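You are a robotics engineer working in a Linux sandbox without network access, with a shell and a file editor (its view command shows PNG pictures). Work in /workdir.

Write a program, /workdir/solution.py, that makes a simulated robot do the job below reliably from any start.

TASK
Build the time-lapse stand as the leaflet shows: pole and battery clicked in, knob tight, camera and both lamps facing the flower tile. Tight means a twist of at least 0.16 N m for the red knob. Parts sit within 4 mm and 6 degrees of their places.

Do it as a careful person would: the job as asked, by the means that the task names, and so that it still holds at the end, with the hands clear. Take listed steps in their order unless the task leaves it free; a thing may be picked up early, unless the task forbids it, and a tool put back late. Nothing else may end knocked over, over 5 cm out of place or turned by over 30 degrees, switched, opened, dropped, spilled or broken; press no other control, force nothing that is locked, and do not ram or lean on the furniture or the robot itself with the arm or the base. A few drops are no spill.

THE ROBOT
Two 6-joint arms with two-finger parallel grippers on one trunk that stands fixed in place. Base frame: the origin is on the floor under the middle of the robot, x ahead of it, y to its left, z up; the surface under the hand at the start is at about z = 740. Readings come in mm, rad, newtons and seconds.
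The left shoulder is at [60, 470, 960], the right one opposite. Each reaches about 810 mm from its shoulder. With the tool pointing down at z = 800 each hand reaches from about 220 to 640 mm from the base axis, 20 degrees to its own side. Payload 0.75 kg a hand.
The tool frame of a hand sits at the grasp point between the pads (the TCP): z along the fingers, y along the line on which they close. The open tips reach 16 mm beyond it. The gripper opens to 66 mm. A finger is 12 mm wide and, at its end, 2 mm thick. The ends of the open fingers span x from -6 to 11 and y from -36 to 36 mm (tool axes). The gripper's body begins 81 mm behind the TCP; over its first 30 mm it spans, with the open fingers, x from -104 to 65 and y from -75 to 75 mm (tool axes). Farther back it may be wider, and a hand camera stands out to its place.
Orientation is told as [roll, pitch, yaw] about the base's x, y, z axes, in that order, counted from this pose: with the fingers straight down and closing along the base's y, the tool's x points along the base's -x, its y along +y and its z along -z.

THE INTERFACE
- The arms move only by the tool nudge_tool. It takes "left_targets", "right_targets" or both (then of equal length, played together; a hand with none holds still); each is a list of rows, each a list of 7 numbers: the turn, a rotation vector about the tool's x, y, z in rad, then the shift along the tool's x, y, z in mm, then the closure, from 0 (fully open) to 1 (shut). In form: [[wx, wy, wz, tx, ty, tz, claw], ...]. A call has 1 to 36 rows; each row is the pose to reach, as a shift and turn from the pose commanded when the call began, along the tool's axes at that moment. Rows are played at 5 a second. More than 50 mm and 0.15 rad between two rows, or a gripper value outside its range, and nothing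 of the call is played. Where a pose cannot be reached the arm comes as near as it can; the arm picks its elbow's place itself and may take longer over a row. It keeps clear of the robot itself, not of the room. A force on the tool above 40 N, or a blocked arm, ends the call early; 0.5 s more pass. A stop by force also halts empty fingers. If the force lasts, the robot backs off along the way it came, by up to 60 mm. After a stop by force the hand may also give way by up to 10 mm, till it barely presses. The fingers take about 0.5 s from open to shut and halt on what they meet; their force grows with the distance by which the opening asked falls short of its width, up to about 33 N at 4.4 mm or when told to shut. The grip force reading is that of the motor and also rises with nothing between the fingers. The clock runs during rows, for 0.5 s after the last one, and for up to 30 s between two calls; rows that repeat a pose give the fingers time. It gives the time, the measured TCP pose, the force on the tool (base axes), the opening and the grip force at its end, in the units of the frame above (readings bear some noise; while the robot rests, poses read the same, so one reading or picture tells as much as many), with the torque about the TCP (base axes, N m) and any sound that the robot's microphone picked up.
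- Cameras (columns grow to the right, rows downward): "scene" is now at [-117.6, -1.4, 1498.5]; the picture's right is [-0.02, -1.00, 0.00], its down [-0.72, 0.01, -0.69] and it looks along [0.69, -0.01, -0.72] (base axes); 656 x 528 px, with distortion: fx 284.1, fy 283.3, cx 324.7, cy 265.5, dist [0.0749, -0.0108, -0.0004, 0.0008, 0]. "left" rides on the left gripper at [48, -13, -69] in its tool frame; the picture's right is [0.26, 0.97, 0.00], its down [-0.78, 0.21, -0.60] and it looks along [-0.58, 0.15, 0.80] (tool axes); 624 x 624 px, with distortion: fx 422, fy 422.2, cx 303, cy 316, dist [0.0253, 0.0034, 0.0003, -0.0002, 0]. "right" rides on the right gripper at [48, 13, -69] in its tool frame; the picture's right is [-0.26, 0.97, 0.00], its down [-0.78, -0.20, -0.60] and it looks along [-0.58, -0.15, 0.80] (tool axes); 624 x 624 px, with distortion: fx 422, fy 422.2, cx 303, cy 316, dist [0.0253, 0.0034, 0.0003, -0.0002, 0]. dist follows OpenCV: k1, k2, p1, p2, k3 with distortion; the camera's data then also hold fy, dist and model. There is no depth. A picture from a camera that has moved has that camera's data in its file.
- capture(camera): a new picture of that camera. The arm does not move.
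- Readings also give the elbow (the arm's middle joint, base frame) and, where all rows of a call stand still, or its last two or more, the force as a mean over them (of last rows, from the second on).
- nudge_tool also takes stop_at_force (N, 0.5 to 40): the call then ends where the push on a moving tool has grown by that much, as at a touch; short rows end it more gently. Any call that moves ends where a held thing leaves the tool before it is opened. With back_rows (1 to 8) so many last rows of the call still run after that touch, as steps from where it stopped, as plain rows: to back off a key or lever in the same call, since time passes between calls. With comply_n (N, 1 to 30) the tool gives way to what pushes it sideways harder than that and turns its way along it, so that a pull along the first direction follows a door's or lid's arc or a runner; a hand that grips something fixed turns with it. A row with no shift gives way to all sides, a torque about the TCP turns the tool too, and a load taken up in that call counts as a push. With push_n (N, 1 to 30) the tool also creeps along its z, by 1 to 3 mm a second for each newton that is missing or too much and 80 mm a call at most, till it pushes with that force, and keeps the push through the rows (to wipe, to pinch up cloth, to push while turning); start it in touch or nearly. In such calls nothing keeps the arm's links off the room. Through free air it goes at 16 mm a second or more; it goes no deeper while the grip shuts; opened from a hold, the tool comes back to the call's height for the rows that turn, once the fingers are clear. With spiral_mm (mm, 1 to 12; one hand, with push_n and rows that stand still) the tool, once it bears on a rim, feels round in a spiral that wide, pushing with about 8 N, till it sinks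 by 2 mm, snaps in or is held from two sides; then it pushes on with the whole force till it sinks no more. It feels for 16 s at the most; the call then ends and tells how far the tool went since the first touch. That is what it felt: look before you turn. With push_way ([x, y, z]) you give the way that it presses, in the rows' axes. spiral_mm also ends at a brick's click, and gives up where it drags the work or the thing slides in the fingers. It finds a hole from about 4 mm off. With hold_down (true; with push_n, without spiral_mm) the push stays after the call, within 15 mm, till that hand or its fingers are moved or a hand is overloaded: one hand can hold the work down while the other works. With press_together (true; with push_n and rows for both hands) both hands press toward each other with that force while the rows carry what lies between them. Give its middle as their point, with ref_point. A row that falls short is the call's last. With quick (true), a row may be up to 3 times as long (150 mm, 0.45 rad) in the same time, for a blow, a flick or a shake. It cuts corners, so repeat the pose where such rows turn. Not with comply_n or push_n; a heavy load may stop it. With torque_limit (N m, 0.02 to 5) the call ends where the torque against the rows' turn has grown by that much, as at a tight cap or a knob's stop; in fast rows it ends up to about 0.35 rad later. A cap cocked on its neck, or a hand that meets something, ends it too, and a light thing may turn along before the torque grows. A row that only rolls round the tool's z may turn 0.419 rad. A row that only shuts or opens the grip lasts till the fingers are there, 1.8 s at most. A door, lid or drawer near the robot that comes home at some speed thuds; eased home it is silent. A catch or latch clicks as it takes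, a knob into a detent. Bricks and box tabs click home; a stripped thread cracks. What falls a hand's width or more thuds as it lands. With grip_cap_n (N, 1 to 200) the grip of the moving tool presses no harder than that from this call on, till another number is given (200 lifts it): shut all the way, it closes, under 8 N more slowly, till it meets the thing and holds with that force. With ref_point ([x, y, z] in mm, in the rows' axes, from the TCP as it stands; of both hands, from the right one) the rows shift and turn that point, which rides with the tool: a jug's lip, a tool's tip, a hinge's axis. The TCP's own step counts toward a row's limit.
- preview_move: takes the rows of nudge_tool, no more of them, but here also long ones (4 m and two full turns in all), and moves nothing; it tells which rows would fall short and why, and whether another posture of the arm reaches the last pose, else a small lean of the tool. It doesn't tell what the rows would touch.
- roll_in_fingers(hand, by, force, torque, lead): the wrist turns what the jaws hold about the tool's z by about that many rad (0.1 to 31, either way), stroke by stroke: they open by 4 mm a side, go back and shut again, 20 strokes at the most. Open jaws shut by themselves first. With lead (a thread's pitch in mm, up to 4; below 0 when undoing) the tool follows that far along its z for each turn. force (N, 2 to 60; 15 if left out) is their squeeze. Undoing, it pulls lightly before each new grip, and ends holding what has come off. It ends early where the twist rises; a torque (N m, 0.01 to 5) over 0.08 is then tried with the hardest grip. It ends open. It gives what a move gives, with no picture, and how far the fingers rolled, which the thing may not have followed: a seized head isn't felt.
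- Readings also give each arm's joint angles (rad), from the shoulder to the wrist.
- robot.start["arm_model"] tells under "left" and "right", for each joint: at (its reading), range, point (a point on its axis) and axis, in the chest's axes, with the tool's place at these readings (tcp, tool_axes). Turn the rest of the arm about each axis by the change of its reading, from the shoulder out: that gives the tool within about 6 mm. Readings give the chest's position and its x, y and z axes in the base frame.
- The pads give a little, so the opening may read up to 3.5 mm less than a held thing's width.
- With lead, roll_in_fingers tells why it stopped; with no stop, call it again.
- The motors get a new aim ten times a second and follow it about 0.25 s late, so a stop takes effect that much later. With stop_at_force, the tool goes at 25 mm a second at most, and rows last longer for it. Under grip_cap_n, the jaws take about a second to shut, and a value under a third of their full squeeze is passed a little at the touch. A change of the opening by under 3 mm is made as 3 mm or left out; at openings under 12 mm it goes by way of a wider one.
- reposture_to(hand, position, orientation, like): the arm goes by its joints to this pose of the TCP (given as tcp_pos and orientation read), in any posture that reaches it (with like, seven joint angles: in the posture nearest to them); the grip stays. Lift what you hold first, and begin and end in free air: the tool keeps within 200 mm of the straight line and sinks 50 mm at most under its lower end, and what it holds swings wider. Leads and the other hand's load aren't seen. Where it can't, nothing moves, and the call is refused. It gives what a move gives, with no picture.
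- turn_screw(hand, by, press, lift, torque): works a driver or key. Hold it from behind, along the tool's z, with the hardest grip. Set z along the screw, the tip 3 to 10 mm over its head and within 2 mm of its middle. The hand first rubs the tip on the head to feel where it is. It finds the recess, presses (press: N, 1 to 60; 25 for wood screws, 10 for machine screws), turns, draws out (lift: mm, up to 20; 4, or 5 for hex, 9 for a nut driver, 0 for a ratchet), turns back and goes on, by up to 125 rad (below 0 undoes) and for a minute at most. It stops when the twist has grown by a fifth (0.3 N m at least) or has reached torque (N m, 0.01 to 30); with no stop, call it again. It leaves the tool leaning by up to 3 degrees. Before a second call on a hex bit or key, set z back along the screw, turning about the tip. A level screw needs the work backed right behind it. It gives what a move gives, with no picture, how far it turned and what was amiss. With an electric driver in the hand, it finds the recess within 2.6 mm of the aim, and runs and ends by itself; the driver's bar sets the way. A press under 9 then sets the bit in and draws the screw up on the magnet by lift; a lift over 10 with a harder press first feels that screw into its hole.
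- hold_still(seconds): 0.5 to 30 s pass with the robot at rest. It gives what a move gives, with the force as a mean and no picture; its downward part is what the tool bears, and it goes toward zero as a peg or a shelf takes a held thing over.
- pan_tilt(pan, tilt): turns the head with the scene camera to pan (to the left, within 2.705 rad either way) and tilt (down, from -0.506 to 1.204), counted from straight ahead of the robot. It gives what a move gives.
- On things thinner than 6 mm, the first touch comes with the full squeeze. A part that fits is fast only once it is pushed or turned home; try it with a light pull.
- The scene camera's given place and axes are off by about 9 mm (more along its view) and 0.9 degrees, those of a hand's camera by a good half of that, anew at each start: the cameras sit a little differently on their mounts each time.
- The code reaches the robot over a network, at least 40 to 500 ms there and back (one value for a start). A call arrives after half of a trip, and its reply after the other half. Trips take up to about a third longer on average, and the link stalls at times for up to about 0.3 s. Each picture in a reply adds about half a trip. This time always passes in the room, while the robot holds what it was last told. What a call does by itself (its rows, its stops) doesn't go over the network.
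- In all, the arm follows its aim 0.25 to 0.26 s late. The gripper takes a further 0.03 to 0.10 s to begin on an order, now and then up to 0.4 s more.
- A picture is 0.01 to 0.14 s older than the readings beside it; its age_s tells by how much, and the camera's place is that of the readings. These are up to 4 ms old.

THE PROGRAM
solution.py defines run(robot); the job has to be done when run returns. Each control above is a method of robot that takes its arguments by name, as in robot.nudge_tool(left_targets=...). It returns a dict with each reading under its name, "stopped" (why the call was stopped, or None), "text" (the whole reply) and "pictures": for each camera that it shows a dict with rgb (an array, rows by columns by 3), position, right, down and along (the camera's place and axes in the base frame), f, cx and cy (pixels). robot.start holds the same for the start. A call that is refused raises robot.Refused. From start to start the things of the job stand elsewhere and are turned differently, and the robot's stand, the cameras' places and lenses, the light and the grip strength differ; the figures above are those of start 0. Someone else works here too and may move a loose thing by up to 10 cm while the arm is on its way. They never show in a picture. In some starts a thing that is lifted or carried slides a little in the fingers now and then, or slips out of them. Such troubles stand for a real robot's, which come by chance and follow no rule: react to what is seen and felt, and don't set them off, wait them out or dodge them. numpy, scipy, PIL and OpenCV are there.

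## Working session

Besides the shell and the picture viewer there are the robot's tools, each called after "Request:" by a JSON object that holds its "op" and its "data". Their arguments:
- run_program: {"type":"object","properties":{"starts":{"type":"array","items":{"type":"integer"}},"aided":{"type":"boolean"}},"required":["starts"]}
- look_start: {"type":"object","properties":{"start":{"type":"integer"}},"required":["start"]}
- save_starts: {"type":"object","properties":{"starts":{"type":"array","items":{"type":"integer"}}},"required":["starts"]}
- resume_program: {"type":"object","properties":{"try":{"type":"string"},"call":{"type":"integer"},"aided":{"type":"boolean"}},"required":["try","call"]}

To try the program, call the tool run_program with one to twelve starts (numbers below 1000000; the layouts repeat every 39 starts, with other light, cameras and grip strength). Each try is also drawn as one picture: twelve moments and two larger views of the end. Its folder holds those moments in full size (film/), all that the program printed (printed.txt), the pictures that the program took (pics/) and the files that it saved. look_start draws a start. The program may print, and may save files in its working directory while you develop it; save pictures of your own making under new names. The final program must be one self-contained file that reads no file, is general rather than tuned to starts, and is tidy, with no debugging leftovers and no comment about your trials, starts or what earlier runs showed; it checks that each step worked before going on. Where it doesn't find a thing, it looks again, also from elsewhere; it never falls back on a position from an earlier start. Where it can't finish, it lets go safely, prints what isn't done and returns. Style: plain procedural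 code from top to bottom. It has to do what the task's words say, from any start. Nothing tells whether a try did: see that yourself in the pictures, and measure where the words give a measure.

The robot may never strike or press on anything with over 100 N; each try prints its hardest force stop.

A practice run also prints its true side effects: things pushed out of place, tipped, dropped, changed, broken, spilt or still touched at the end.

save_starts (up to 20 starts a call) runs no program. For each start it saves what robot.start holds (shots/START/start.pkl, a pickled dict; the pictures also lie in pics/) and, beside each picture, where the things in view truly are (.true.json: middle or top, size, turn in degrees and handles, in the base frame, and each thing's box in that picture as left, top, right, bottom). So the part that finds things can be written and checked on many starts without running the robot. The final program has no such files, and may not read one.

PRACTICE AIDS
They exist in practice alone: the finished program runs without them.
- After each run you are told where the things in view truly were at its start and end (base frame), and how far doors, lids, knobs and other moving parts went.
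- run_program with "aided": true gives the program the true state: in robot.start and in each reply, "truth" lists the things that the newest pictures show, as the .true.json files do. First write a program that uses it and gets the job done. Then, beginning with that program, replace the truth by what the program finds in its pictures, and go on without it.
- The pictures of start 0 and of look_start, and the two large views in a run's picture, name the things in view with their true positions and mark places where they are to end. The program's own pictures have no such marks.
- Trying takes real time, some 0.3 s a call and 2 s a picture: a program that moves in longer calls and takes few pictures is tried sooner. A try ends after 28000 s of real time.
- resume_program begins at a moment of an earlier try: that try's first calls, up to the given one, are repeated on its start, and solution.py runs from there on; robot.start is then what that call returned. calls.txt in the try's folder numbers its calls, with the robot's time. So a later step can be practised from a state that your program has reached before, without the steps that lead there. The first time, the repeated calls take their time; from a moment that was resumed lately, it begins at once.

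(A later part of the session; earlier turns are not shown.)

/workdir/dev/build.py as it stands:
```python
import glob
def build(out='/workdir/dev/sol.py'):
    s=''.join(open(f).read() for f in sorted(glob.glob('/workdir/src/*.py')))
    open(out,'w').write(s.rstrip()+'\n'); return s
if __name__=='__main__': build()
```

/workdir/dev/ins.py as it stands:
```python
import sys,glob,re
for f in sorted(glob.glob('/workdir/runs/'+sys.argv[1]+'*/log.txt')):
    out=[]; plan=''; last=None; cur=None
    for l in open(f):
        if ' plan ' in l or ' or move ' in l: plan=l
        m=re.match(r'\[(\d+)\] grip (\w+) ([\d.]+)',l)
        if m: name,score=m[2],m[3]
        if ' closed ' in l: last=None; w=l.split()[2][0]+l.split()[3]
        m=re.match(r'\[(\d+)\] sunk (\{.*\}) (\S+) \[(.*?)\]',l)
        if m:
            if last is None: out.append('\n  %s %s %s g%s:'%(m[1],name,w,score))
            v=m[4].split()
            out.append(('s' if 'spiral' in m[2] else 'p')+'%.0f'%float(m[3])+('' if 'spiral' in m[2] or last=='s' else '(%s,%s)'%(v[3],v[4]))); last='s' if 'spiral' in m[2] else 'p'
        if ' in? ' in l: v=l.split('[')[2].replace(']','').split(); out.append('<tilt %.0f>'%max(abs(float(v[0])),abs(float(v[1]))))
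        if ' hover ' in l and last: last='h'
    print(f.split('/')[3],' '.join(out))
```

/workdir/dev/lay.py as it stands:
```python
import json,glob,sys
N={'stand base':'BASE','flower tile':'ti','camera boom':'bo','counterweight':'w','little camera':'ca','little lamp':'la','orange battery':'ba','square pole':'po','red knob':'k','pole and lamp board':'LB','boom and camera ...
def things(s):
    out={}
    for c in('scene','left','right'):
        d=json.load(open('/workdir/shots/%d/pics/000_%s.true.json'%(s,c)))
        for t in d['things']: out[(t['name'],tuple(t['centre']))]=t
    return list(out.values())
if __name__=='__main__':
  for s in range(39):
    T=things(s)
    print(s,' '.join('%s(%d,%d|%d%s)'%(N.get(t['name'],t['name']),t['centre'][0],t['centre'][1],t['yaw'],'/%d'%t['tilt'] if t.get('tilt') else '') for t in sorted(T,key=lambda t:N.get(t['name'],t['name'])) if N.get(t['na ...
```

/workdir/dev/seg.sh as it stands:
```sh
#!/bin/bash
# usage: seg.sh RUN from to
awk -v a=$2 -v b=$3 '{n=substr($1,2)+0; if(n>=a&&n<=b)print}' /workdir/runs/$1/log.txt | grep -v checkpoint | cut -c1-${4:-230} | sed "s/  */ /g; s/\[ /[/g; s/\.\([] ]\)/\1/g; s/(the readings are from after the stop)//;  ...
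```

```bash
cd /workdir; dev/seg.sh 057_start13 130 152 150 | grep -v "travel\|settle"; echo ...; dev/seg.sh 057_start13 383 560 170 | grep -v "travel\|settle\|hover\|holder" | head -70
```

```text
[135] hover 4 [-0.1 0.1 -0.2 -0 -0.8 -0.1]
[136] sunk {} 2.3 [-0.2 -0.4 -0.1 0.2 -1.1 -2.3] [-3.7 3.6 5.8] [0 0 0] [0 0 0]
[137] nudge_tool {'push_n': 2, 'spiral_mm': 3} | the left went: [-4.6, -0.2, -5.2] / stopped in row 2 (left hand): it sank and bears again, or is 
[137] sunk {'spiral_mm': 3} 7.6 [0.6 0.2 -0.4 4.3 1.9 -7.6] [2.4 -4 0.3]
[140] grip battery 0.98 81 [0 5 -0.1 -0.5 0 0.3]
[140] in? [0.5 5.3 -0.2 0.1 0.2 -6.6]
[141] press 6 [-3.2 3 10.3] [-0.32, -0.2, -0.22] [0 0.1 -0.1 -1.7 -1.5 -0.8]
[142] press 12 [0 -1.7 16.7] [-0.24, -0.15, -0.07] [0.1 -0 -0.1 -1.6 -1.6 -0.9]
[143] press 18 [-4.2 4 20.4] [-0.25, -0.23, -0.17] [0.2 -0 -0 -1.5 -1.6 -1 ]
[144] press 24 [2.3 -3.2 25.4] [-0.04, 0.02, 0.21] [0.2 -0 -0.1 -1.5 -1.5 -1.1]
[145] press 30 [5 -5.5 26.7] [-0.02, 0.03, 0.24] [0 -0 -0.2 -1.3 -1.3 -2.2]
[146] press 36 [1.5 0.8 31.1] [-0.34, -0.15, -0.09] [0 -0 -0.2 -1.3 -1.2 -2.4]
[147] press 42 [4.1 -3.5 34.8] [-0.08, -0.24, 0.1] [0 0 -0.2 -1.3 -1.2 -4 ]
[148] pressed battery False 1.12
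[152] holder base 0.93 292 [0 -0.1 -0 0.2 0 -0.2]
[152] sits? battery 0.96 0.65 55.7
[152] sits battery 0.96 55 [-0.1 1.1 -0.3 0.7 -0.1 2.2]
[152] DONE battery [514 82 778] yaw 177 tilt 0
...
[383] sits? pole 0.82 0.31 155.8
[383] sits pole 0.82 155 [0.1 -0.2 1.3 -0.2 0.1 0.9]
[383] DONE pole [436 85 847] yaw -93 tilt 0
[387] plan boom [533 -169 764] yaw -91 tilt 0 6.45 r w22 z13 45>44 to [436 87]S
[390] seen boom 0.95 319 [-0.1 -0.8 -0 -0.3 -0.3 0.5]
[393] closed right 22 21.1 [0.2 -0.1 -0.3 -0.5 0.1 0.9]
[395] grip boom 0.83 194 [-0.1 -1.2 0.1 -0.2 0.2 -0.6]
[399] grip boom 0.83 191 [0.1 1.8 -0.1 2.2 0 6.4]
[413] sunk {} 10.0 [0.3 -0.3 0.2 0.3 1.1 -10 ] [1.2 0 1.9] [0 0 0] [0 0 0]
[416] grip boom 0.81 191 [-0 0 -0 -0 -0 0]
[416] in? [-0 -0 0.3 -1.1 1 -16.4]
[417] press 2 [-1.2 -1.1 3.5] [0.01, -0.04, 0.09] [-0.3 0.2 -0 -0.2 -0.9 -4.5]
[418] press 5 [-4.2 -4.4 5.5] [0.41, -0.18, -0.18] [-0.4 0.2 0.1 0.1 -1.3 -5.7]
[419] pressed boom False 1.19
[423] sits? boom 0.92 0.92 332.26
[423] sits boom 0.92 332 [4.9 0.1 -0.1 0.7 -4 1.4]
[428] sits? boom 0.79 0.95 394.02
[428] sits boom 0.79 394 [4.6 0.3 0.1 0.1 -4.4 0.4]
[428] sits? boom 0.83 0.93 405.7
[428] sits boom 0.83 405 [4 -0.2 0.1 -0.1 -1.8 1 ]
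[428] plan boom [436 49 916] yaw -3 tilt 5 3.94 l w32 z17 17>22 to [437 86]S
[430] seen boom 0.78 209 [-0.1 0.7 0.1 0.1 -1.6 0.5]
[433] closed left 32 31.4 [-0.2 -0.1 0.1 0.2 -0.8 -0.7]
[435] grip boom 0.86 212 [-0.1 0.1 0 -0.3 0 -0.4]
[437] grip boom 0.85 212 [0 -0 -0 -0 -0 -0]
[442] sunk {} 0.6 [-0.5 -0.3 -0.2 0.7 -1.6 -0.6] [-1.1 0.2 3.4] [0 0 0] [0 0 0]
[443] nudge_tool {'push_n': 2, 'spiral_mm': 3} | the left went: [-0.9, -2.9, 0.0]
[443] sunk {'spiral_mm': 3} 0.4 [-0.7 -0.2 -0 0 -4.7 -0.4] [1.2 -3 6.7]
[444] sunk {} 0.4 [-0.5 -0.1 0 -0.4 -3.9 -0.4] [1.5 -1.4 3.7]
[448] grip boom 0.86 212 [0 -0.2 -0 0.1 0 -0 ]
[459] sunk {} 8.4 [-0.2 -0.2 0.1 0.1 0.8 -8.4] [1.1 -0.9 2.7] [0 0.5 0 ] [0.3 -0.8 0 ]
[462] grip boom 0.83 212 [0 0.2 -0 0 0 -0 ]
[462] in? [0.1 0.1 0.1 0.6 1.7 -14.1]
[463] press 2 [-4.7 3.7 -0.8] [0.03, 0.01, -0.03] [0.8 0.5 -0.4 -1.1 1.1 -5.3]
[464] press 5 [3.7 -3 5.5] [0.02, 0.08, -0.08] [0.9 0.7 -0 -1.1 1.6 -6.7]
[465] press 9 [-3.2 2 7.3] [-0.26, -0.31, 0.1] [0.9 0.9 -0.2 -2.9 1.4 -8.5]
[466] pressed boom False 1.0
[470] sits? boom 0.57 0.92 203.18
[474] sits? boom 0.77 0.97 444.5
[474] sits boom 0.77 444 [4.2 -0 0 -0.4 -3.9 0.7]
[474] sits? boom 0.81 0.93 471.68
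[474] sits boom 0.81 471 [4.5 -0.4 0.2 -1.3 -4.4 0.3]
[474] plan boom [434 50 917] yaw -2 tilt 5 3.81 l w32 z17 17>22 to [436 85]S
[476] seen boom 0.81 204 [0.1 0.5 -0 0.2 -1.6 -0.7]
[481] closed left 32 31.4 [0.2 -0.1 0.1 0.2 -0.4 -0.2]
[483] grip boom 0.84 212 [-0.2 0.6 0.1 0.1 -0.1 -0.5]
[485] grip boom 0.84 212 [0 0.1 -0 0 -0 -0.1]
[488] sunk {} 17.1 [0.2 0.1 0 0.2 1.6 -17.1] [1.8 -2.4 2.3] [0 0 0] [0 0 0]
[491] grip boom 0.8 212 [0 0.2 -0 0 -0 -0 ]
[491] in? [0.4 0.4 0.1 1 1.5 -21.1]
[492] press 2 [-7.9 6.7 0 ] [-0.19, -0.18, 0.09] [0.4 0.4 -0.3 -0.2 0.1 -1.6]
[493] pressed boom False 0.85
[497] sits? boom 0.71 0.97 220.6
[497] sits boom 0.71 220 [3.7 0.2 0.1 -0.2 -3.7 1.3]
[501] sits? boom 0.8 0.93 397.42
[501] sits boom 0.8 397 [4.4 -0 -0 -0.5 -3.8 0.3]
[501] sits? boom 0.84 0.91 454.08
[501] sits boom 0.84 454 [3.2 -0.5 -0.2 -0.1 -0.9 0.7]
[501] plan boom [435 51 915] yaw -3 tilt 5 4.41 l w32 z17 18>21 to [436 82]S
[503] seen boom 0.81 207 [0.8 1.1 0.3 -1.3 -2.8 1 ]
[508] closed left 32 31.4 [0.2 0.1 -0 -0.7 1 1.4]
[510] grip boom 0.84 212 [-0.2 1.5 0.2 0.1 -0.1 -0.9]
[512] grip boom 0.84 212 [0 0.1 -0 0 -0 -0.1]
[515] sunk {} 12.7 [0 0.2 0 -0.3 0.1 -12.7] [1.3 -1.5 1.1] [0 0 0] [0 0 0]
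[518] grip boom 0.78 219 [0 0.2 -0 0.1 -0 -0 ]
[518] in? [0.2 0.4 0.2 0.9 0.6 -16.5]
[519] press 2 [-7.6 6.2 -1.2] [-0.13, -0.13, 0.06] [0.7 0.4 0.4 -0.9 1.2 -4 ]
[520] press 5 [-2.9 0.5 3 ] [-0.11, -0.19, 0.01] [0.7 0.6 0.3 -1.3 1.8 -6.2]
[521] pressed boom False 0.86
[525] sits? boom 0.72 0.97 214.24
```

```bash
cd /workdir; dev/seg.sh 057_start13 360 383 130 | grep -v "travel\|settle\|hover\|holder"; for f in runs/05[67]*/log.txt; do echo -n "$(echo $f | cut -d/ -f2): "; grep -B2 -E "pressed (battery|pole)" $f | grep -E "press " -A2 | awk '/ press /{p=$3} /pressed/{printf "%s %s at %s (%s); ",$3,$4,p,$5; p="-"}'; grep -E "pressed (battery|pole)" $f | wc -l; done; grep -h "heard" runs/057*/log.txt | sed 's/.*heard/heard/' | cut -c1-40 | sort | uniq -c
```

```text
[360] grip pole 0.77 127 [-0.4 0.1 0.2 0.4 -0 -0.8]
[363] grip pole 0.87 127 [0 -0 0 0.1 0 -0 ]
[368] sunk {} 10.4 [0.1 0.1 -0.1 -0.1 0 -10.4] [0.4 -1 1 ] [0 0 0] [0 0 0]
[371] grip pole 0.82 127 [0.1 -0.8 -0.1 0 0 -0 ]
[371] in? [0.4 -0.1 0.4 -0.3 0.4 -14.4]
[372] press 6 [1.4 -1.2 5.9] [-0.02, 0.24, 0.04] [0.3 0.6 0.1 -3 1.1 -6.6]
[373] press 12 [-0.3 1.2 10 ] [-0.35, -0.01, -0.1] [0.4 0.5 0.2 -2.9 1 -6.7]
[374] press 18 [2.6 -3.8 14.8] [-0.01, 0.03, 0.0] [0.4 0.5 0.1 -2.9 1 -6.8]
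[375] press 24 [0.8 -0.5 15.5] [-0.52, -0.21, -0.13] [0.6 0.8 0.1 -2.4 1.6 -10.8]
[376] press 30 [7.3 -6.7 22.3] [-0.1, 0.13, -0.02] [0.7 0.8 0.3 -2.4 1.7 -10.8]
[377] press 36 [4.4 -2.4 26.2] [-0.39, -0.08, -0.11] [0.7 0.8 0.3 -2.4 1.7 -10.9]
[378] press 42 [4.5 -4.3 30.3] [-0.16, -0.18, -0.07] [0.7 0.8 0.4 -2.8 2 -12 ]
[379] pressed pole False -0.53
[383] sits? pole 0.82 0.31 155.8
[383] sits pole 0.82 155 [0.1 -0.2 1.3 -0.2 0.1 0.9]
[383] DONE pole [436 85 847] yaw -93 tilt 0
056_start1: battery True at 30 (0.22); pole True at 12 (-1.25); 2
056_start13: battery True at 24 (-0.85); 1
056_start34: battery True at 30 (-0.87); 1
056_start5: battery True at 36 (0.47); pole True at 42 (-26.69); 2
057_start10: battery True at 30 (-0.77); pole True at 30 (-0.44); 2
057_start13: battery False at 42 (1.12); pole False at 42 (-0.53); 2
057_start2: battery True at 24 (0.08); pole True at 24 (-1.24); 2
057_start29: battery True at 30 (-0.66); pole True at 18 (-0.93); 2
057_start32: battery True at 30 (0.08); pole True at 24 (9.79); 2
057_start34: battery True at 24 (-1.09); pole True at 18 (-2.58); 2
057_start4: battery True at 30 (-0.31); pole True at 24 (-1.49); 2
057_start7: battery True at 24 (2.4); pole True at 36 (0.62); 2
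     14 heard: snap
```

```bash
cd /workdir; dev/seg.sh 057_start13 525 560 150 | grep -v "travel\|settle\|hover\|press " | tail -14; echo; dev/seg.sh 057_start29 564 575 150;  dev/seg.sh 057_start10 630 650 150; dev/seg.sh 057_start10 718 727 150; dev/seg.sh 057_start2 350 358 150
```

```text
[529] sits? boom 0.83 0.95 393.46
[529] sits boom 0.83 393 [3.3 -0.4 -0.1 0.1 -0.3 0.9]
[529] plan boom [434 50 916] yaw -3 tilt 5 4.04 l w32 z17 17>21 to [436 85]S
[531] seen boom 0.75 208 [-0.2 0.9 0.3 -0.5 -2.1 1.1]
[534] closed left 32 31.4 [-0.2 0.1 0 0.6 0.3 0.1]
[536] grip boom 0.85 212 [-0.1 0.3 0.1 -0.1 -0 -0.2]
[538] grip boom 0.85 212 [-0 -0 0 -0 0 0]
[538] holder base 0.83 246 [-0.2 0.1 -0 -0.3 -0.6 0.2]
[541] sunk {} 12.6 [0.1 0.3 -0.2 0.2 0.7 -12.6] [1 -0.5 1.6] [0 0 0] [0 0 0]
[544] grip boom 0.81 213 [0 0.2 -0 0 0 -0 ]
[544] in? [0.4 0.6 -0.2 0.3 1.6 -17.9]
[546] pressed boom False 1.17
[550] holder base 0.81 260 [-0 -0.1 -0 0.1 -0.2 0.2]
[550] sits? boom 0.66 0.97 214.28

[564] DONE knob [377 -118 934] yaw 46 tilt 0
[565] travel right [-6.0, 14.0, -56.0, 19.0, 22.0, -25.0] [-1.0, 1.0, -1.0, -1.0, -1.0, -1.0] [5.7 1.5 8.9]
[567] travel right [2.0, 16.0, -52.0, 9.0, 22.0, -9.0] [-1.0, -1.0, 1.0, 1.0, -1.0, 1.0] [5.5 4.4 7.8]
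[568] plan camera [688 -257 758] yaw 155 tilt 0 9.73 r w56 z32 29>29 to [397 -14]S
[569] travel right [6.0, 9.0, -32.0, 6.0, 14.0, 0.0] [-1.0, 1.0, 1.0, 1.0, -1.0, 1.0] [3.5 6.7 5.7]
[570] seen camera 0.96 224 [4 -8.8 -0.1 0.8 -0 0.6]
[571] settle [-0.6 0.9 -0.5 -4.9 -5.4 -8.1] [-12.2 -2.5 2.3]
[571] TROUBLE the right hand is blocked
[630] settle [-0.4 -0.2 -0.2 0.4 -0.3 3.6] [11.4 -15.2 2.9]
[631] settle [-0.3 -0.1 -0 0.2 -0 0.5] [8.3 -10.8 2.1]
[632] settle [0 0.1 -0.1 -0.6 1 0.1] [11.4 -15.1 2.1]
[633] closed left 35.3 32.9 [0 0.1 -0.1 -0.6 1 0.1]
[633] turn 12 left 0.07 [2.2 1.8 1.5]
[634] nudge_tool {'torque_limit': 0.3} | stopped in row 17 (left hand): the torque grew by the amount asked; 
[634] stroke 3 79.2 [-0.5 0.3 -0.2] [1.4 -1.7 0.8] [0.11, 0.08, -0.04] 33.1
[640] travel left [-0.0, -7.0, -22.0, 2.0, 11.0, -13.0] [1.0, 1.0, -1.0, 1.0, 1.0, -1.0] [0.3 0 10.4]
[641] seen knob 0.91 82 [0.1 0 1.7 -0.7 0.5 -0.6]
[642] settle [0.6 0.6 -0.6 -0.4 -0.6 -9.3] [13.3 -16 2.7]
[643] settle [1 0.8 -0.6 -1 -0.1 -13 ] [4.9 -6.4 3.2]
[645] TROUBLE the left hand is blocked
[648] TROUBLE in recover the left arm cannot follow a straight line there
[719] travel right [0.0, 1.0, -0.0, 4.0, 1.0, 3.0] [1.0, -1.0, 0.7676534141909395, -1.0, 1.0, -1.0] [-0.9 0.1 -0.8]
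[721] travel right [-1.0, -3.0, -0.0, -4.0, 5.0, 2.0] [-1.0, 1.0, 1.0, 1.0, -1.0, -1.0] [0.4 -1 1.2]
[722] plan camera [311 -34 759] yaw -126 tilt 91 6.07 l w56 z27 23>67 to [433 147]S
[724] travel left [-3.0, -4.0, -17.0, 21.0, 12.0, -33.0] [-0.9956558586159394, 1.0, 1.0, 1.0, -1.0, -1.0] [2.9 -4.3 7.6]
[725] seen camera 0.98 244 [1.6 0.9 0.2 0.2 -0.1 -0.2]
[726] settle [1 1.1 -0.7 -5.3 5.5 -9.2] [-2.6 8.2 1.7]
[726] TROUBLE the left hand is blocked
[351] travel left [0.0, -2.0, -2.0, 2.0, 1.0, -5.0] [0.9886258583351589, 1.0, 1.0, -1.0, -1.0, 1.0] [0.2 0.3 1.4]
[353] travel left [-5.0, -3.0, 0.0, 0.0, 4.0, 3.0] [-1.0, 0.5660634429610614, 1.0, -1.0, -1.0, 1.0] [-0.9 -2.9 1.5]
[354] seen pole 0.96 115 [-0.2 0.2 0.7 0.5 -0.1 2.4]
[355] settle [0.3 -0 0.1 -0 -1.1 -0.2] [2.7 0.9 3.2]
[356] settle [-0.2 -0.1 0.1 -0.7 1.4 1.8] [2.3 0.2 3 ]
[357] settle [0.1 -0.3 0 0.2 -0.8 2.1] [5.2 0.2 1 ]
[358] settle [-0.2 -0.4 -0.2 2.7 0.3 7.7] [5.9 0.7 -0.8]
[358] TROUBLE the fingers do not get round the pole
```

```bash
cd /workdir; dev/seg.sh 057_start32 450 1195 150 | grep " turn \| stroke \|TROUBLE\|plan \|knob down" | sed -E 's/\[-?[0-9.]+, -?[0-9.]+, (-?[0-9.]+)\]/M\1/' | cut -c1-95 | awk 'NR<=14 || NR%9<2' | head -50
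```

```text
[454] plan knob [553 175 757] yaw -148 tilt 2 8.31 l w35 z27 32>30 to [458 9]S
[479] knob down [0.2 0.5 0.4 -0.7 -0.6 6.6] [4.9 -7.9 3.2]
[480] stroke 1 59.86 [0.7 0.1 0.3] [-8.6 8 2 ] M0.11 32.5
[495] turn 0 left 22.64 [-0.2 0.6 6.6]
[496] stroke 1 59.81 [0.5 -0.1 0.2] [-8.5 8.3 -0.4] M0.11 32.8
[509] turn 1 left 22.51 [-0.4 0.9 6.1]
[510] stroke 1 59.58 [0.3 -0.2 -0.2] [-8.2 7.3 -0.5] M0.05 32.8
[521] turn 2 left 22.58 [-0.3 1.4 4.7]
[522] stroke 1 59.93 [-1.2 -1.8 -0.1] [-9.7 9.4 -1.4] M0.05 32.8
[536] turn 3 left 22.48 [-0.1 1.8 6.2]
[537] stroke 1 59.61 [1 0.3 -0.3] [-5 5 0.4] M0.03 32.8
[548] turn 4 left 22.54 [-0.8 0.7 5.4]
[549] stroke 1 59.96 [0.5 -0.2 0.1] [-11.4 11 -0.4] M0.1 32.8
[563] turn 5 left 22.51 [-0.4 1 5.3]
[593] turn 7 left 22.51 [-0.6 0.9 4.8]
[594] stroke 1 60.09 [0.8 0.4 -0.3] [-11.2 9.8 0 ] M0.08 32.8
[644] stroke 1 60.2 [-0.5 -0.6 -0.1] [-11.3 10.5 -0.2] M0.07 32.8
[655] turn 12 left 22.47 [-0.3 1.3 4.5]
[707] turn 16 left 22.52 [-0.6 0.4 3.5]
[708] stroke 1 59.97 [-0.2 -0.6 -0.1] [-10.3 9.4 -0.1] M0.1 32.8
[766] stroke 1 60.06 [-0.2 -0.2 -0 ] [-10.1 9.3 -0.6] M0.11 32.8
[778] turn 21 left 22.42 [-0.5 1.5 2.9]
[828] turn 25 left 22.47 [-1.8 1.5 1.4]
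[829] stroke 1 59.88 [1.2 0.3 0.1] [-8.3 7.5 -0.2] M0.06 32.8
[884] stroke 1 59.89 [0.1 -0.2 0 ] [-8.9 7.6 0.1] M0.1 32.8
[896] turn 30 left 22.49 [-1.8 1.9 -0.2]
[953] turn 34 left 22.48 [-3 1.9 -0.3]
[954] stroke 1 58.23 [1.1 0.5 0.3] [-6.9 6.5 0 ] M0.38 33.1
[1034] stroke 1 1.64 [-0.5 0.2 -0.2] [-6.7 8.3 -3.5] M-0.08 33.3
[1044] TROUBLE the left hand is blocked
[1135] stroke 1 1.69 [-0.7 -0.3 0.2] [-10.8 -9.4 -6 ] M-0.21 33.1
[1145] TROUBLE the right hand is blocked
```

```bash
cd /workdir; cat dev/walk1.py | cut -c1-220; head -30 dev/plan1.py | cut -c1-220; cat dev/par.sh
```

```text
from goals import *
job.centre,job.width=0,650
job.robot=Proxy.__new__(Proxy); job.robot.n=0
for s in range(39):
    world(s); b=named('base'); job.first_heading=heading(b.pose); t0=time.time()
    if s<12: continue
    if named('lamp board').pose is None: named('lamp board').pose=shift([0,530,0])@named('boom board').pose
    if named('boom board').pose is None: named('boom board').pose=shift([0,-530,0])@named('lamp board').pose
    job.edge=min((200,250,300),key=lambda e:abs(e+208-(named('lamp board').pose[0,3]+named('boom board').pose[0,3])/2)); job.centre=(named('lamp board').pose[1,3]+named('boom board').pose[1,3])/2
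    o='%2d e%d (%d,%d|%d)'%(s,job.edge,*b.pose[:2,3],np.degrees(heading(b.pose)))
    for k in range(6):
        p=plan_pull(b)
        if p is None: break
        b.pose=p.way[-1]; o+=' %s%d>(%d,%d|%d)'%(p.arm.name[0],np.degrees(np.pi-tilt(grasps_of(b).poses[p.grasp])),*b.pose[:2,3],np.degrees(heading(b.pose)))
    t1=time.time()-t0; c=costs(); k=named('knob').pose[:2,3]
    print(o,'%ds D%d '%(t1,min(norm(k-a.shoulder[:2]) for a in job.arms)),' '.join('%.0f'%min(x,99) for x,t in c),flush=True)
import sys,time,os; sys.path.insert(0,'/workdir/dev'); os.chdir('/tmp')
from wrap import *
def show(moves,t):
    g=grasps_of(t); o=[]; M=t.pose
    for m in moves:
        G=g.poses[m.grasp]; a=180-np.degrees(tilt(M@G)); M=m.place.pose; b=180-np.degrees(tilt(M@G))
        o.append('%s w%d z%d %d>%d to %s%s'%(m.arm.name[0],g.widths[m.grasp],G[2,3],a,b,M[:2,3].round(),'S' if m.place.holder else ''))
    return '; '.join(o)
if __name__=='__main__':
  for f in sys.argv[1:]:
    restore(None,f); print(f)
    for name in['battery','tile','lamp','lamp','pole','boom','knob','camera','weight']:
        t=next(t for t in job.things if t.name==name and t.seat is None)
        t0=time.time(); st=stops_of(t); t1=time.time(); c0,_=plan_moves(t,seats_of(t)); t2=time.time(); c,m=plan_moves(t,seats_of(t),st)
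        print('%-8s direct %.1f best %.1f [%d stops %.1fs %.1fs %.1fs] %s'%(name,c0,c,len(st),t1-t0,t2-t1,time.time()-t2,show(m,t)))
        p=m[-1].place if m else seats_of(t)[0]
        t.pose=seats_of(t)[0].pose if name=='pole' else p.pose; t.seat=p.holder
#!/bin/bash
# usage: par.sh script args...   (runs even and odd data sets side by side)
export OMP_NUM_THREADS=1 OPENBLAS_NUM_THREADS=1
cd /workdir; python dev/build.py; s=$1; shift
python dev/$s 0::2 "$@" > /tmp/o1 2>&1 &
sleep 2; python dev/$s 1::2 "$@" > /tmp/o2 2>&1; wait; cat /tmp/o1 /tmp/o2
```

```bash
cd /workdir; dev/seg.sh 057_start4 311 560 150 | grep "plan \|closed\|grip \|sunk {} .*\] \[.*\] \[.*\] \[\|spiral_mm': 3} [-0-9]\|holder" | sed -E 's/ \[[^]]*\] (\[[^]]*\] \[[^]]*\])$/ \1/' | head -48 | cut -c1-140
```

```text
[311] holder base 0.94 169 [0.1 -0.1 0 0.3 0.3 -0.1]
[315] plan lamp [440 437 759] yaw -63 tilt 80 18.29 l w13 z96 36>50 to [366 -187]S; r w44 z96 0>0 to [366 -187]S
[321] closed left 13.7 12.9 [-0.3 -0.3 -0.1 0.5 0.7 0.4]
[323] grip lamp 0.93 33 [-0 -0 -0 0.2 -0 -1.2]
[325] grip lamp 0.91 33 [0 -0.3 0 0.1 -0 -0.3]
[325] holder base 0.81 24 [0 0.1 0 -0.8 0.1 -0.5]
[336] sunk {} 2.0 [-1.3 -0.7 -0.3 2 -5.1 -2 ] [0 0 0] [0 0 0]
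[337] sunk {'spiral_mm': 3} 2.2 [0.8 -1 -1 5.9 3.2 -2.2] [-1.7 2.8 3.4]
[342] grip lamp 0.82 33 [-0 3 0 -0.4 -0 0.8]
[342] holder base None
[344] holder base 0.94 183 [-0 0 -0 -0.7 -1.2 -0.7]
[352] sunk {} -2.8 [-0.5 -0.3 0.3 1.4 -0.4 2.8] [0 0 0] [1 -1.5 0 ]
[356] grip lamp 0.85 33 [-0 1.7 -0 -4.2 -0.2 3.5]
[356] holder base 0.84 31 [0 0.1 0 -1.1 0.2 0.3]
[369] sunk {} 2.8 [-1.1 -0.9 -0.3 1.4 -2.6 -2.8] [-0.5 0 0 ] [1.7 -1.7 0 ]
[373] grip lamp 0.91 32 [0 0.6 0 -0.3 0.2 0.5]
[373] holder base None
[375] holder base 0.96 144 [-0.2 0.2 0 -1.8 -0.9 -0.4]
[379] sunk {} 0.7 [-0.2 -0.4 -0.3 -3.5 1.1 -0.7] [-0.5 0 0 ] [2.6 -3 0 ]
[380] sunk {'spiral_mm': 3} 0.9 [0 -0.4 -0.5 1.5 -1.9 -0.9] [-6.5 12 5.4]
[385] grip lamp 0.9 32 [-0 0.6 -0 -2 -0.1 1.8]
[385] holder base 0.98 43 [0 0 0 -0.2 -0.1 -0.4]
[390] sunk {} 2.9 [-0.9 -0.4 -0.1 -1.7 -1.9 -2.9] [-0.5 0 0 ] [1.2 -2.5 0 ]
[394] grip lamp 0.87 32 [0 -0.1 0 -0.2 0.1 0.6]
[394] holder base 0.98 51 [0 0.1 -0 -0.2 0.2 -0.6]
[405] sunk {} 2.7 [-0.2 -0.3 -0.1 -0.1 3.2 -2.7] [-0.5 0.5 0 ] [0.6 -3.4 0 ]
[409] grip lamp 0.89 32 [0 -0.2 0 0 0 0.1]
[409] holder base 0.99 48 [0 0 -0 -0.1 0.1 -1 ]
[414] sunk {} 2.1 [-0.9 -0.4 -0 1 -2.5 -2.1] [-0.5 0.5 0 ] [0.8 -2.1 0 ]
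[415] sunk {'spiral_mm': 3} 2.4 [0.5 -1 -1.1 0.3 -0.2 -2.4] [-5.4 10.9 3.8]
[420] grip lamp 0.88 32 [0 0.5 -0 0.2 -0.1 -0.3]
[420] holder base 0.99 46 [0 0 0 -0.1 0.1 -0.3]
[433] sunk {} 2.1 [-1.1 -0.5 -0.1 -0 0.4 -2.1] [-0.5 0.5 0 ] [1.6 -3.6 0 ]
[437] grip lamp 0.9 32 [-0 0 0 -0 0 0]
[437] holder base 0.98 51 [0 -0 0 0 0.1 -0.1]
[448] sunk {} 2.9 [-0.8 -0.2 0.2 -2 0.3 -2.9] [-1.5 0 0 ] [1.8 -3.6 0 ]
[452] grip lamp 0.9 32 [-0 0 0 -0 0 0]
[452] holder base 0.98 41 [0 0 -0 -0 0.2 -0.6]
[463] sunk {} 1.8 [-1.1 -0.5 -0.1 1.9 1 -1.8] [1 1.5 0 ] [1.6 -3.5 0 ]
[464] sunk {'spiral_mm': 3} 1.9 [0 -1.1 0.1 -3.5 0.1 -1.9] [0.6 -2.6 4.4]
[469] grip lamp 0.9 32 [0 0.1 -0 0 -0 -0 ]
[469] holder base 0.98 49 [0 0 0 -0.2 0.1 -0.2]
[476] sunk {} 2.3 [-0.9 -0.5 -0.1 -1.2 -2.1 -2.3] [-0.5 -1 0 ] [2 -3.7 0 ]
[480] grip lamp 0.89 32 [-0 0.1 0 -0 0 -0 ]
[480] holder base 0.98 41 [0 -0 0 0.2 0.2 -0.2]
[491] sunk {} 2.1 [-0.9 -0.6 0 0.1 1.5 -2.1] [-0.5 1.5 0 ] [1.7 -4.3 0 ]
[495] grip lamp 0.91 32 [-0 -0.1 0 -0.1 -0 0.2]
[495] holder base 0.99 43 [-0 -0.1 -0 0.2 -0.2 0.2]
```

```bash
cd /workdir; cat dev/goals.py | cut -c1-260; python dev/ins.py 057 | cut -c1-210 | grep -v "tile\|weight\|camera\|battery" | sed 's/(\([^)]*\))//g; s/<tilt /</g'
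```

```text
import sys,time,os; sys.path.insert(0,'/workdir/dev'); os.chdir('/tmp')
from wrap import *
import lay
restore(None,'/workdir/runs/015_start0/ck_survey.pkl')
for a in job.arms: a.errors=np.zeros(18)
def world(s):
    for t in job.things: t.pose=None; t.seat=None
    for t in lay.things(s):
        n=NAMES.get(t['name'])
        if n in('base','lamp board','boom board','leaflet'): named(n).pose=on_table(*t['centre'][:2],np.radians(t['yaw']))
def goal_cost(t,p):
    g=grasps_of(t); out=[]
    for arm in job.arms:
        c=reach_cost(arm,p.pose@g.poses)[0]+g.costs+np.where((p.pose@g.poses)[:,2,2]<-0.2,0,NEVER); i=np.argsort(c)[:200]; i=i[c[i]<NEVER]
        if len(i): c=c[i]+room_cost(arm,t,p.pose,i); out.append((c.min(),180-np.degrees(tilt(p.pose@g.poses[i[c.argmin()]]))))
    return min(out,default=(NEVER,0))
def costs():
    o=[]
    for t in job.things[4:]: t.pose=None; t.seat=None
    for name in['battery','tile','lamp','lamp','pole','boom','knob','camera','weight']:
        t=next(t for t in job.things if t.name==name and t.seat is None)
        S=seats_of(t)[:1] if name in('lamp','weight','knob','pole','tile','battery','camera') else seats_of(t)
        c=goal_cost(t,S[0]); t.pose=S[0].pose; t.seat=S[0].holder; o.append(c)
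    return o
if __name__=='__main__':
  for s in range(39):
    world(s); b=named('base'); o=costs(); k=named('knob').pose[:2,3]
    print('%2d (%d,%d|%d) knobD %d  '%(s,*b.pose[:2,3],np.degrees(heading(b.pose)),min(norm(k-a.shoulder[:2]) for a in job.arms)),' '.join('%4.1f/%2d'%(min(c,99),t) for c,t in o))
057_start10 
  216 lamp l18.0 g0.89: p3 s19 <0> 
  266 lamp l44.0 g0.87: p-0 s0 p0 p-0 p-0 p-0 s14 <2> 
  334 lamp l44.0 g0.95: p13 <1> 
  372 pole l26 g0.97: p13 <0> 
  440 boom r32 g0.93: p12 <0> 
057_start13 
  201 lamp l44.0 g0.79: p6 s18 <2> 
  269 lamp l18.0 g0.96: p2 s15 <4> 
  303 lamp r44.0 g0.94: p0 s0 p0 p0 p-0 p16 <0> 
  368 pole l26 g0.87: p10 <0> 
  413 boom r22 g0.83: p10 <0> 
  442 boom l32 g0.85: p1 s0 p0 p8 <0> 
  488 boom l32 g0.84: p17 <0> 
  515 boom l32 g0.84: p13 <0> 
  541 boom l32 g0.85: p13 <1>
057_start2 
  335 lamp l18.0 g0.97: p5 s18 <1> 
  428 lamp l18.0 g0.96: p10 <1> 
  465 lamp l44.0 g0.88: p2 s17 <1> 
  496 pole l26 g0.91: p2 s26 <1>
057_start29 
  237 lamp l18.0 g0.93: p16 <1> 
  265 lamp l18.0 g0.96: p18 <1> 
  291 lamp r44.0 g0.95: p0 s17 <0> 
  327 pole l26 g0.93: p0 s25 <1> 
  364 boom r32 g0.91: p3 s24 <0> 
057_start32 
  252 lamp l18.0 g0.88: p10 <0> p-1 p2 p-0 s17 <3> 
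  347 lamp l18.0 g0.9: p18 <0> 
  374 lamp r44.0 g0.93: p10 <1> 
  406 pole l26 g0.94: p16 <0> 
  440 boom r32 g0.96: p14 <0> 
057_start34 
  275 lamp r44.0 g0.89: p6 s19 <2> 
  325 lamp r18.0 g0.92: p6 s19 <1> 
  356 lamp r44.0 g0.79: p0 s18 <2> 
  387 pole l26 g0.73: p2 s3 p3 p27 <0> 
  426 boom r32 g0.85: p22 <0> 
057_start4 
  302 lamp l44.0 g0.84: p14 <0> 
  336 lamp l13.7 g0.91: p2 s2 p2 p-3 p3 p1 s1 p1 p3 p3 p2 s2 p2 p2 p3 p2 s2 p2 p2 p2 p3(-1.5,0.
  582 lamp l13.7 g0.92: p-0 s0 p0 p1 p0 p1 s1 p2 p2 p0 p1 s1 p1 p1 p1 p1 s1 p0 p2 p1 p1(-0.
  804 lamp l18.0 g0.86: p12 <0> 
  834 lamp l44.0 g0.97: p0 s0 p0 p16 <1> 
  909 pole l16 g0.81: p2 s3 p3 p1 p26 <1> 
  966 boom r32 g0.92: p-0 s-0 p-0 p0 p-0 p15 <0> 
057_start7 
  317 lamp l44.0 g0.9: p1 s19 <2> 
  366 lamp l18.0 g0.98: p1 s1 p1 p1 p19 <0> 
  418 lamp r44.0 g0.88: p1 s18 <1> 
  515 pole l26 g0.9: p9 <0> 
  547 boom r32 g0.88: p4 s25 <0> 
```

```bash
cd /workdir; wc -l src/*.py; ls dev; cat dev/build.py; cat dev/wrap.py
```

```text
   113 src/10_geometry.py
   161 src/20_shapes.py
   202 src/30_arms.py
   144 src/40_paths.py
   214 src/50_vision.py
   277 src/60_finding.py
    50 src/62_calibrate.py
   140 src/64_survey.py
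    89 src/66_tracking.py
   179 src/70_planning.py
    92 src/72_places.py
   270 src/80_handling.py
   123 src/85_walking.py
    83 src/87_screwing.py
    97 src/90_steps.py
    88 src/95_main.py
  2322 total
__pycache__
armerr.py
armfit.py
brief.sh
build.py
calall.py
calib.py
colstat.py
data.py
ed.py
ex.py
findall.py
fitbase.py
fitfing.py
fitfing2.py
fitfing3.py
fitparts.py
fric.py
fric2.py
fric3.py
fric4.py
full.py
goals.py
ins.py
kin.py
lay.py
lg.sh
lm.py
mods.py
mont.py
par.sh
pics.py
plan1.py
plot.py
seg.sh
show.py
sol.py
sum.sh
tune.py
vis.py
walk1.py
wrap.py
import glob
def build(out='/workdir/dev/sol.py'):
    s=''.join(open(f).read() for f in sorted(glob.glob('/workdir/src/*.py')))
    open(out,'w').write(s.rstrip()+'\n'); return s
if __name__=='__main__': build()
"""development wrapper: call counter, checkpoints, truth diagnostics"""
import sys,pickle,os,time,glob,json; sys.path.insert(0,'/workdir/dev')
import sol
from sol import *
np.set_printoptions(precision=2,suppress=True,linewidth=180)
NAMES={'stand base':'base','flower tile':'tile','camera boom':'boom','counterweight':'weight','little camera':'camera','little lamp':'lamp','orange battery':'battery','square pole':'pole','red knob':'knob','pole and lamp board':'lamp board','boom and camera board':'boom board','camera stand leaflet':'leaflet'}
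T0=time.time()
LOG=open('log.txt','a')
def log(*a): print('[%d]'%job.robot.n,*a,file=LOG,flush=True)
class Proxy:
    def __init__(s,r,n=0): s.r,s.n,s.start,s.Refused,s.truth=r,n,r.start,r.Refused,None
    def trace(s,*values):
        out=[]; thing=None
        if values[0]=='CHECKPOINT': return checkpoint(str(s.n))
        for v in values:
            if isinstance(v,Record) and hasattr(v,'shape'): thing=v; v=where(v)
            elif isinstance(v,list) and v and isinstance(v[0],Record): v=show(v,thing)
            elif isinstance(v,float): v=round(v,2)
            out.append(fmt(v))
        log(*out)
    def __getattr__(s,k):
        def f(**a):
            out=getattr(s.r,k)(**a); s.n+=1
            if out.get('truth'): s.truth=out['truth']
            if k!='capture':
                extra=[l for l in out['text'].split('\n') if not l.split(':')[0].split(' ')[0].split('_')[0] in('left','right','time','chest','head','stops','') ]
                if extra or out.get('stopped'): log('   ',k,{x:y for x,y in a.items() if 'targets' not in x and x not in('push_way','position','orientation','like','hand')},'|',' / '.join(extra).replace('the commanded pose is now the measured one','').replace('tool went since the first touch','went')[:300])
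            return out
        return f
def checkpoint(tag):
    d={k:v for k,v in vars(job).items() if k not in('robot','reading')}
    pickle.dump((job.robot.n,d),open('ck_%s.pkl'%tag,'wb')); log('checkpoint',tag,'cpu',int(time.process_time()),'wall',int(time.time()-T0),'sim',int(job.reading['time']))
def restore(robot,path):
    n,d=pickle.load(open(path,'rb')); vars(job).update(d)
    for t in job.things: t.shape=SHAPES['base with pole' if t.name=='base' and any(vars(p).get('done') for p in job.things if p.name=='pole') else t.name]; vars(t).setdefault('failures',[]); vars(t).setdefault('moves',0); vars(t).setdefault('done',False); vars(t).setdefault('last',np.array([470.,0,740]))
    for a in job.arms: vars(a).setdefault('trim',np.zeros(6))
    job.sounds=''
    if robot is not None:
        job.robot=Proxy(robot,n)
        if 'left_tcp_pos' in robot.start: note(robot.start)
def begin(robot):
    job.robot, job.reading, job.random, job.things = Proxy(robot), robot.start, np.random.default_rng(0), []
    job.floor, job.back, job.sounds = 925, 610, ''
    job.centre, job.width = 0, 590
    job.arms = [make_arm('left',1), make_arm('right',-1)]
def go(robot,ck=None):
    import traceback
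    try:
        if ck: restore(robot,ck); sol.finish(lambda:None)
        else: sol.run(Proxy(robot))
    except Exception: log('CRASH',traceback.format_exc()); raise
    log('END')
def where(t):
    return '%s %s yaw %.0f tilt %.0f'%(t.name,middle(t).round(),np.degrees(heading(t.pose)),np.degrees(tilt(t.pose))) if t.pose is not None else t.name+' NONE'
def deg(x): return np.r_[np.degrees(x[:3]),x[3:]].round(1)
def state(arm,goal,tag):
    P=tool_pose(arm)@arm.grip
    log(tag,'off',deg(untwist(inv(goal)@P)),'F',arm.force,'w',arm.opening)
def fmt(v):
    if isinstance(v,float): return round(v,2)
    if isinstance(v,tuple): return ' '.join(str(fmt(x)) for x in v)
    if isinstance(v,np.ndarray): return deg(v) if v.shape==(6,) and np.abs(v[:3]).max()<1.6 else v.round(1)
    return v
def show(moves,t):
    g=grasps_of(t); o=[]; M=t.pose
    for m in moves:
        G=g.poses[m.grasp]; a=180-np.degrees(tilt(M@G)); M=m.place.pose; b=180-np.degrees(tilt(M@G))
        o.append('%s w%d z%d %d>%d to %s%s'%(m.arm.name[0],g.widths[m.grasp],G[2,3],a,b,M[:2,3].round(),'S' if m.place.holder else ''))
    return '; '.join(o)
import threading
def watchdog(seconds):
    def bite():
        import faulthandler; print('WATCHDOG',file=LOG,flush=True); faulthandler.dump_traceback(LOG); os._exit(3)
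    global DOG
    if DOG: DOG.cancel()
    DOG=threading.Timer(seconds,bite); DOG.daemon=True; DOG.start()
DOG=None; watchdog(4200)
```

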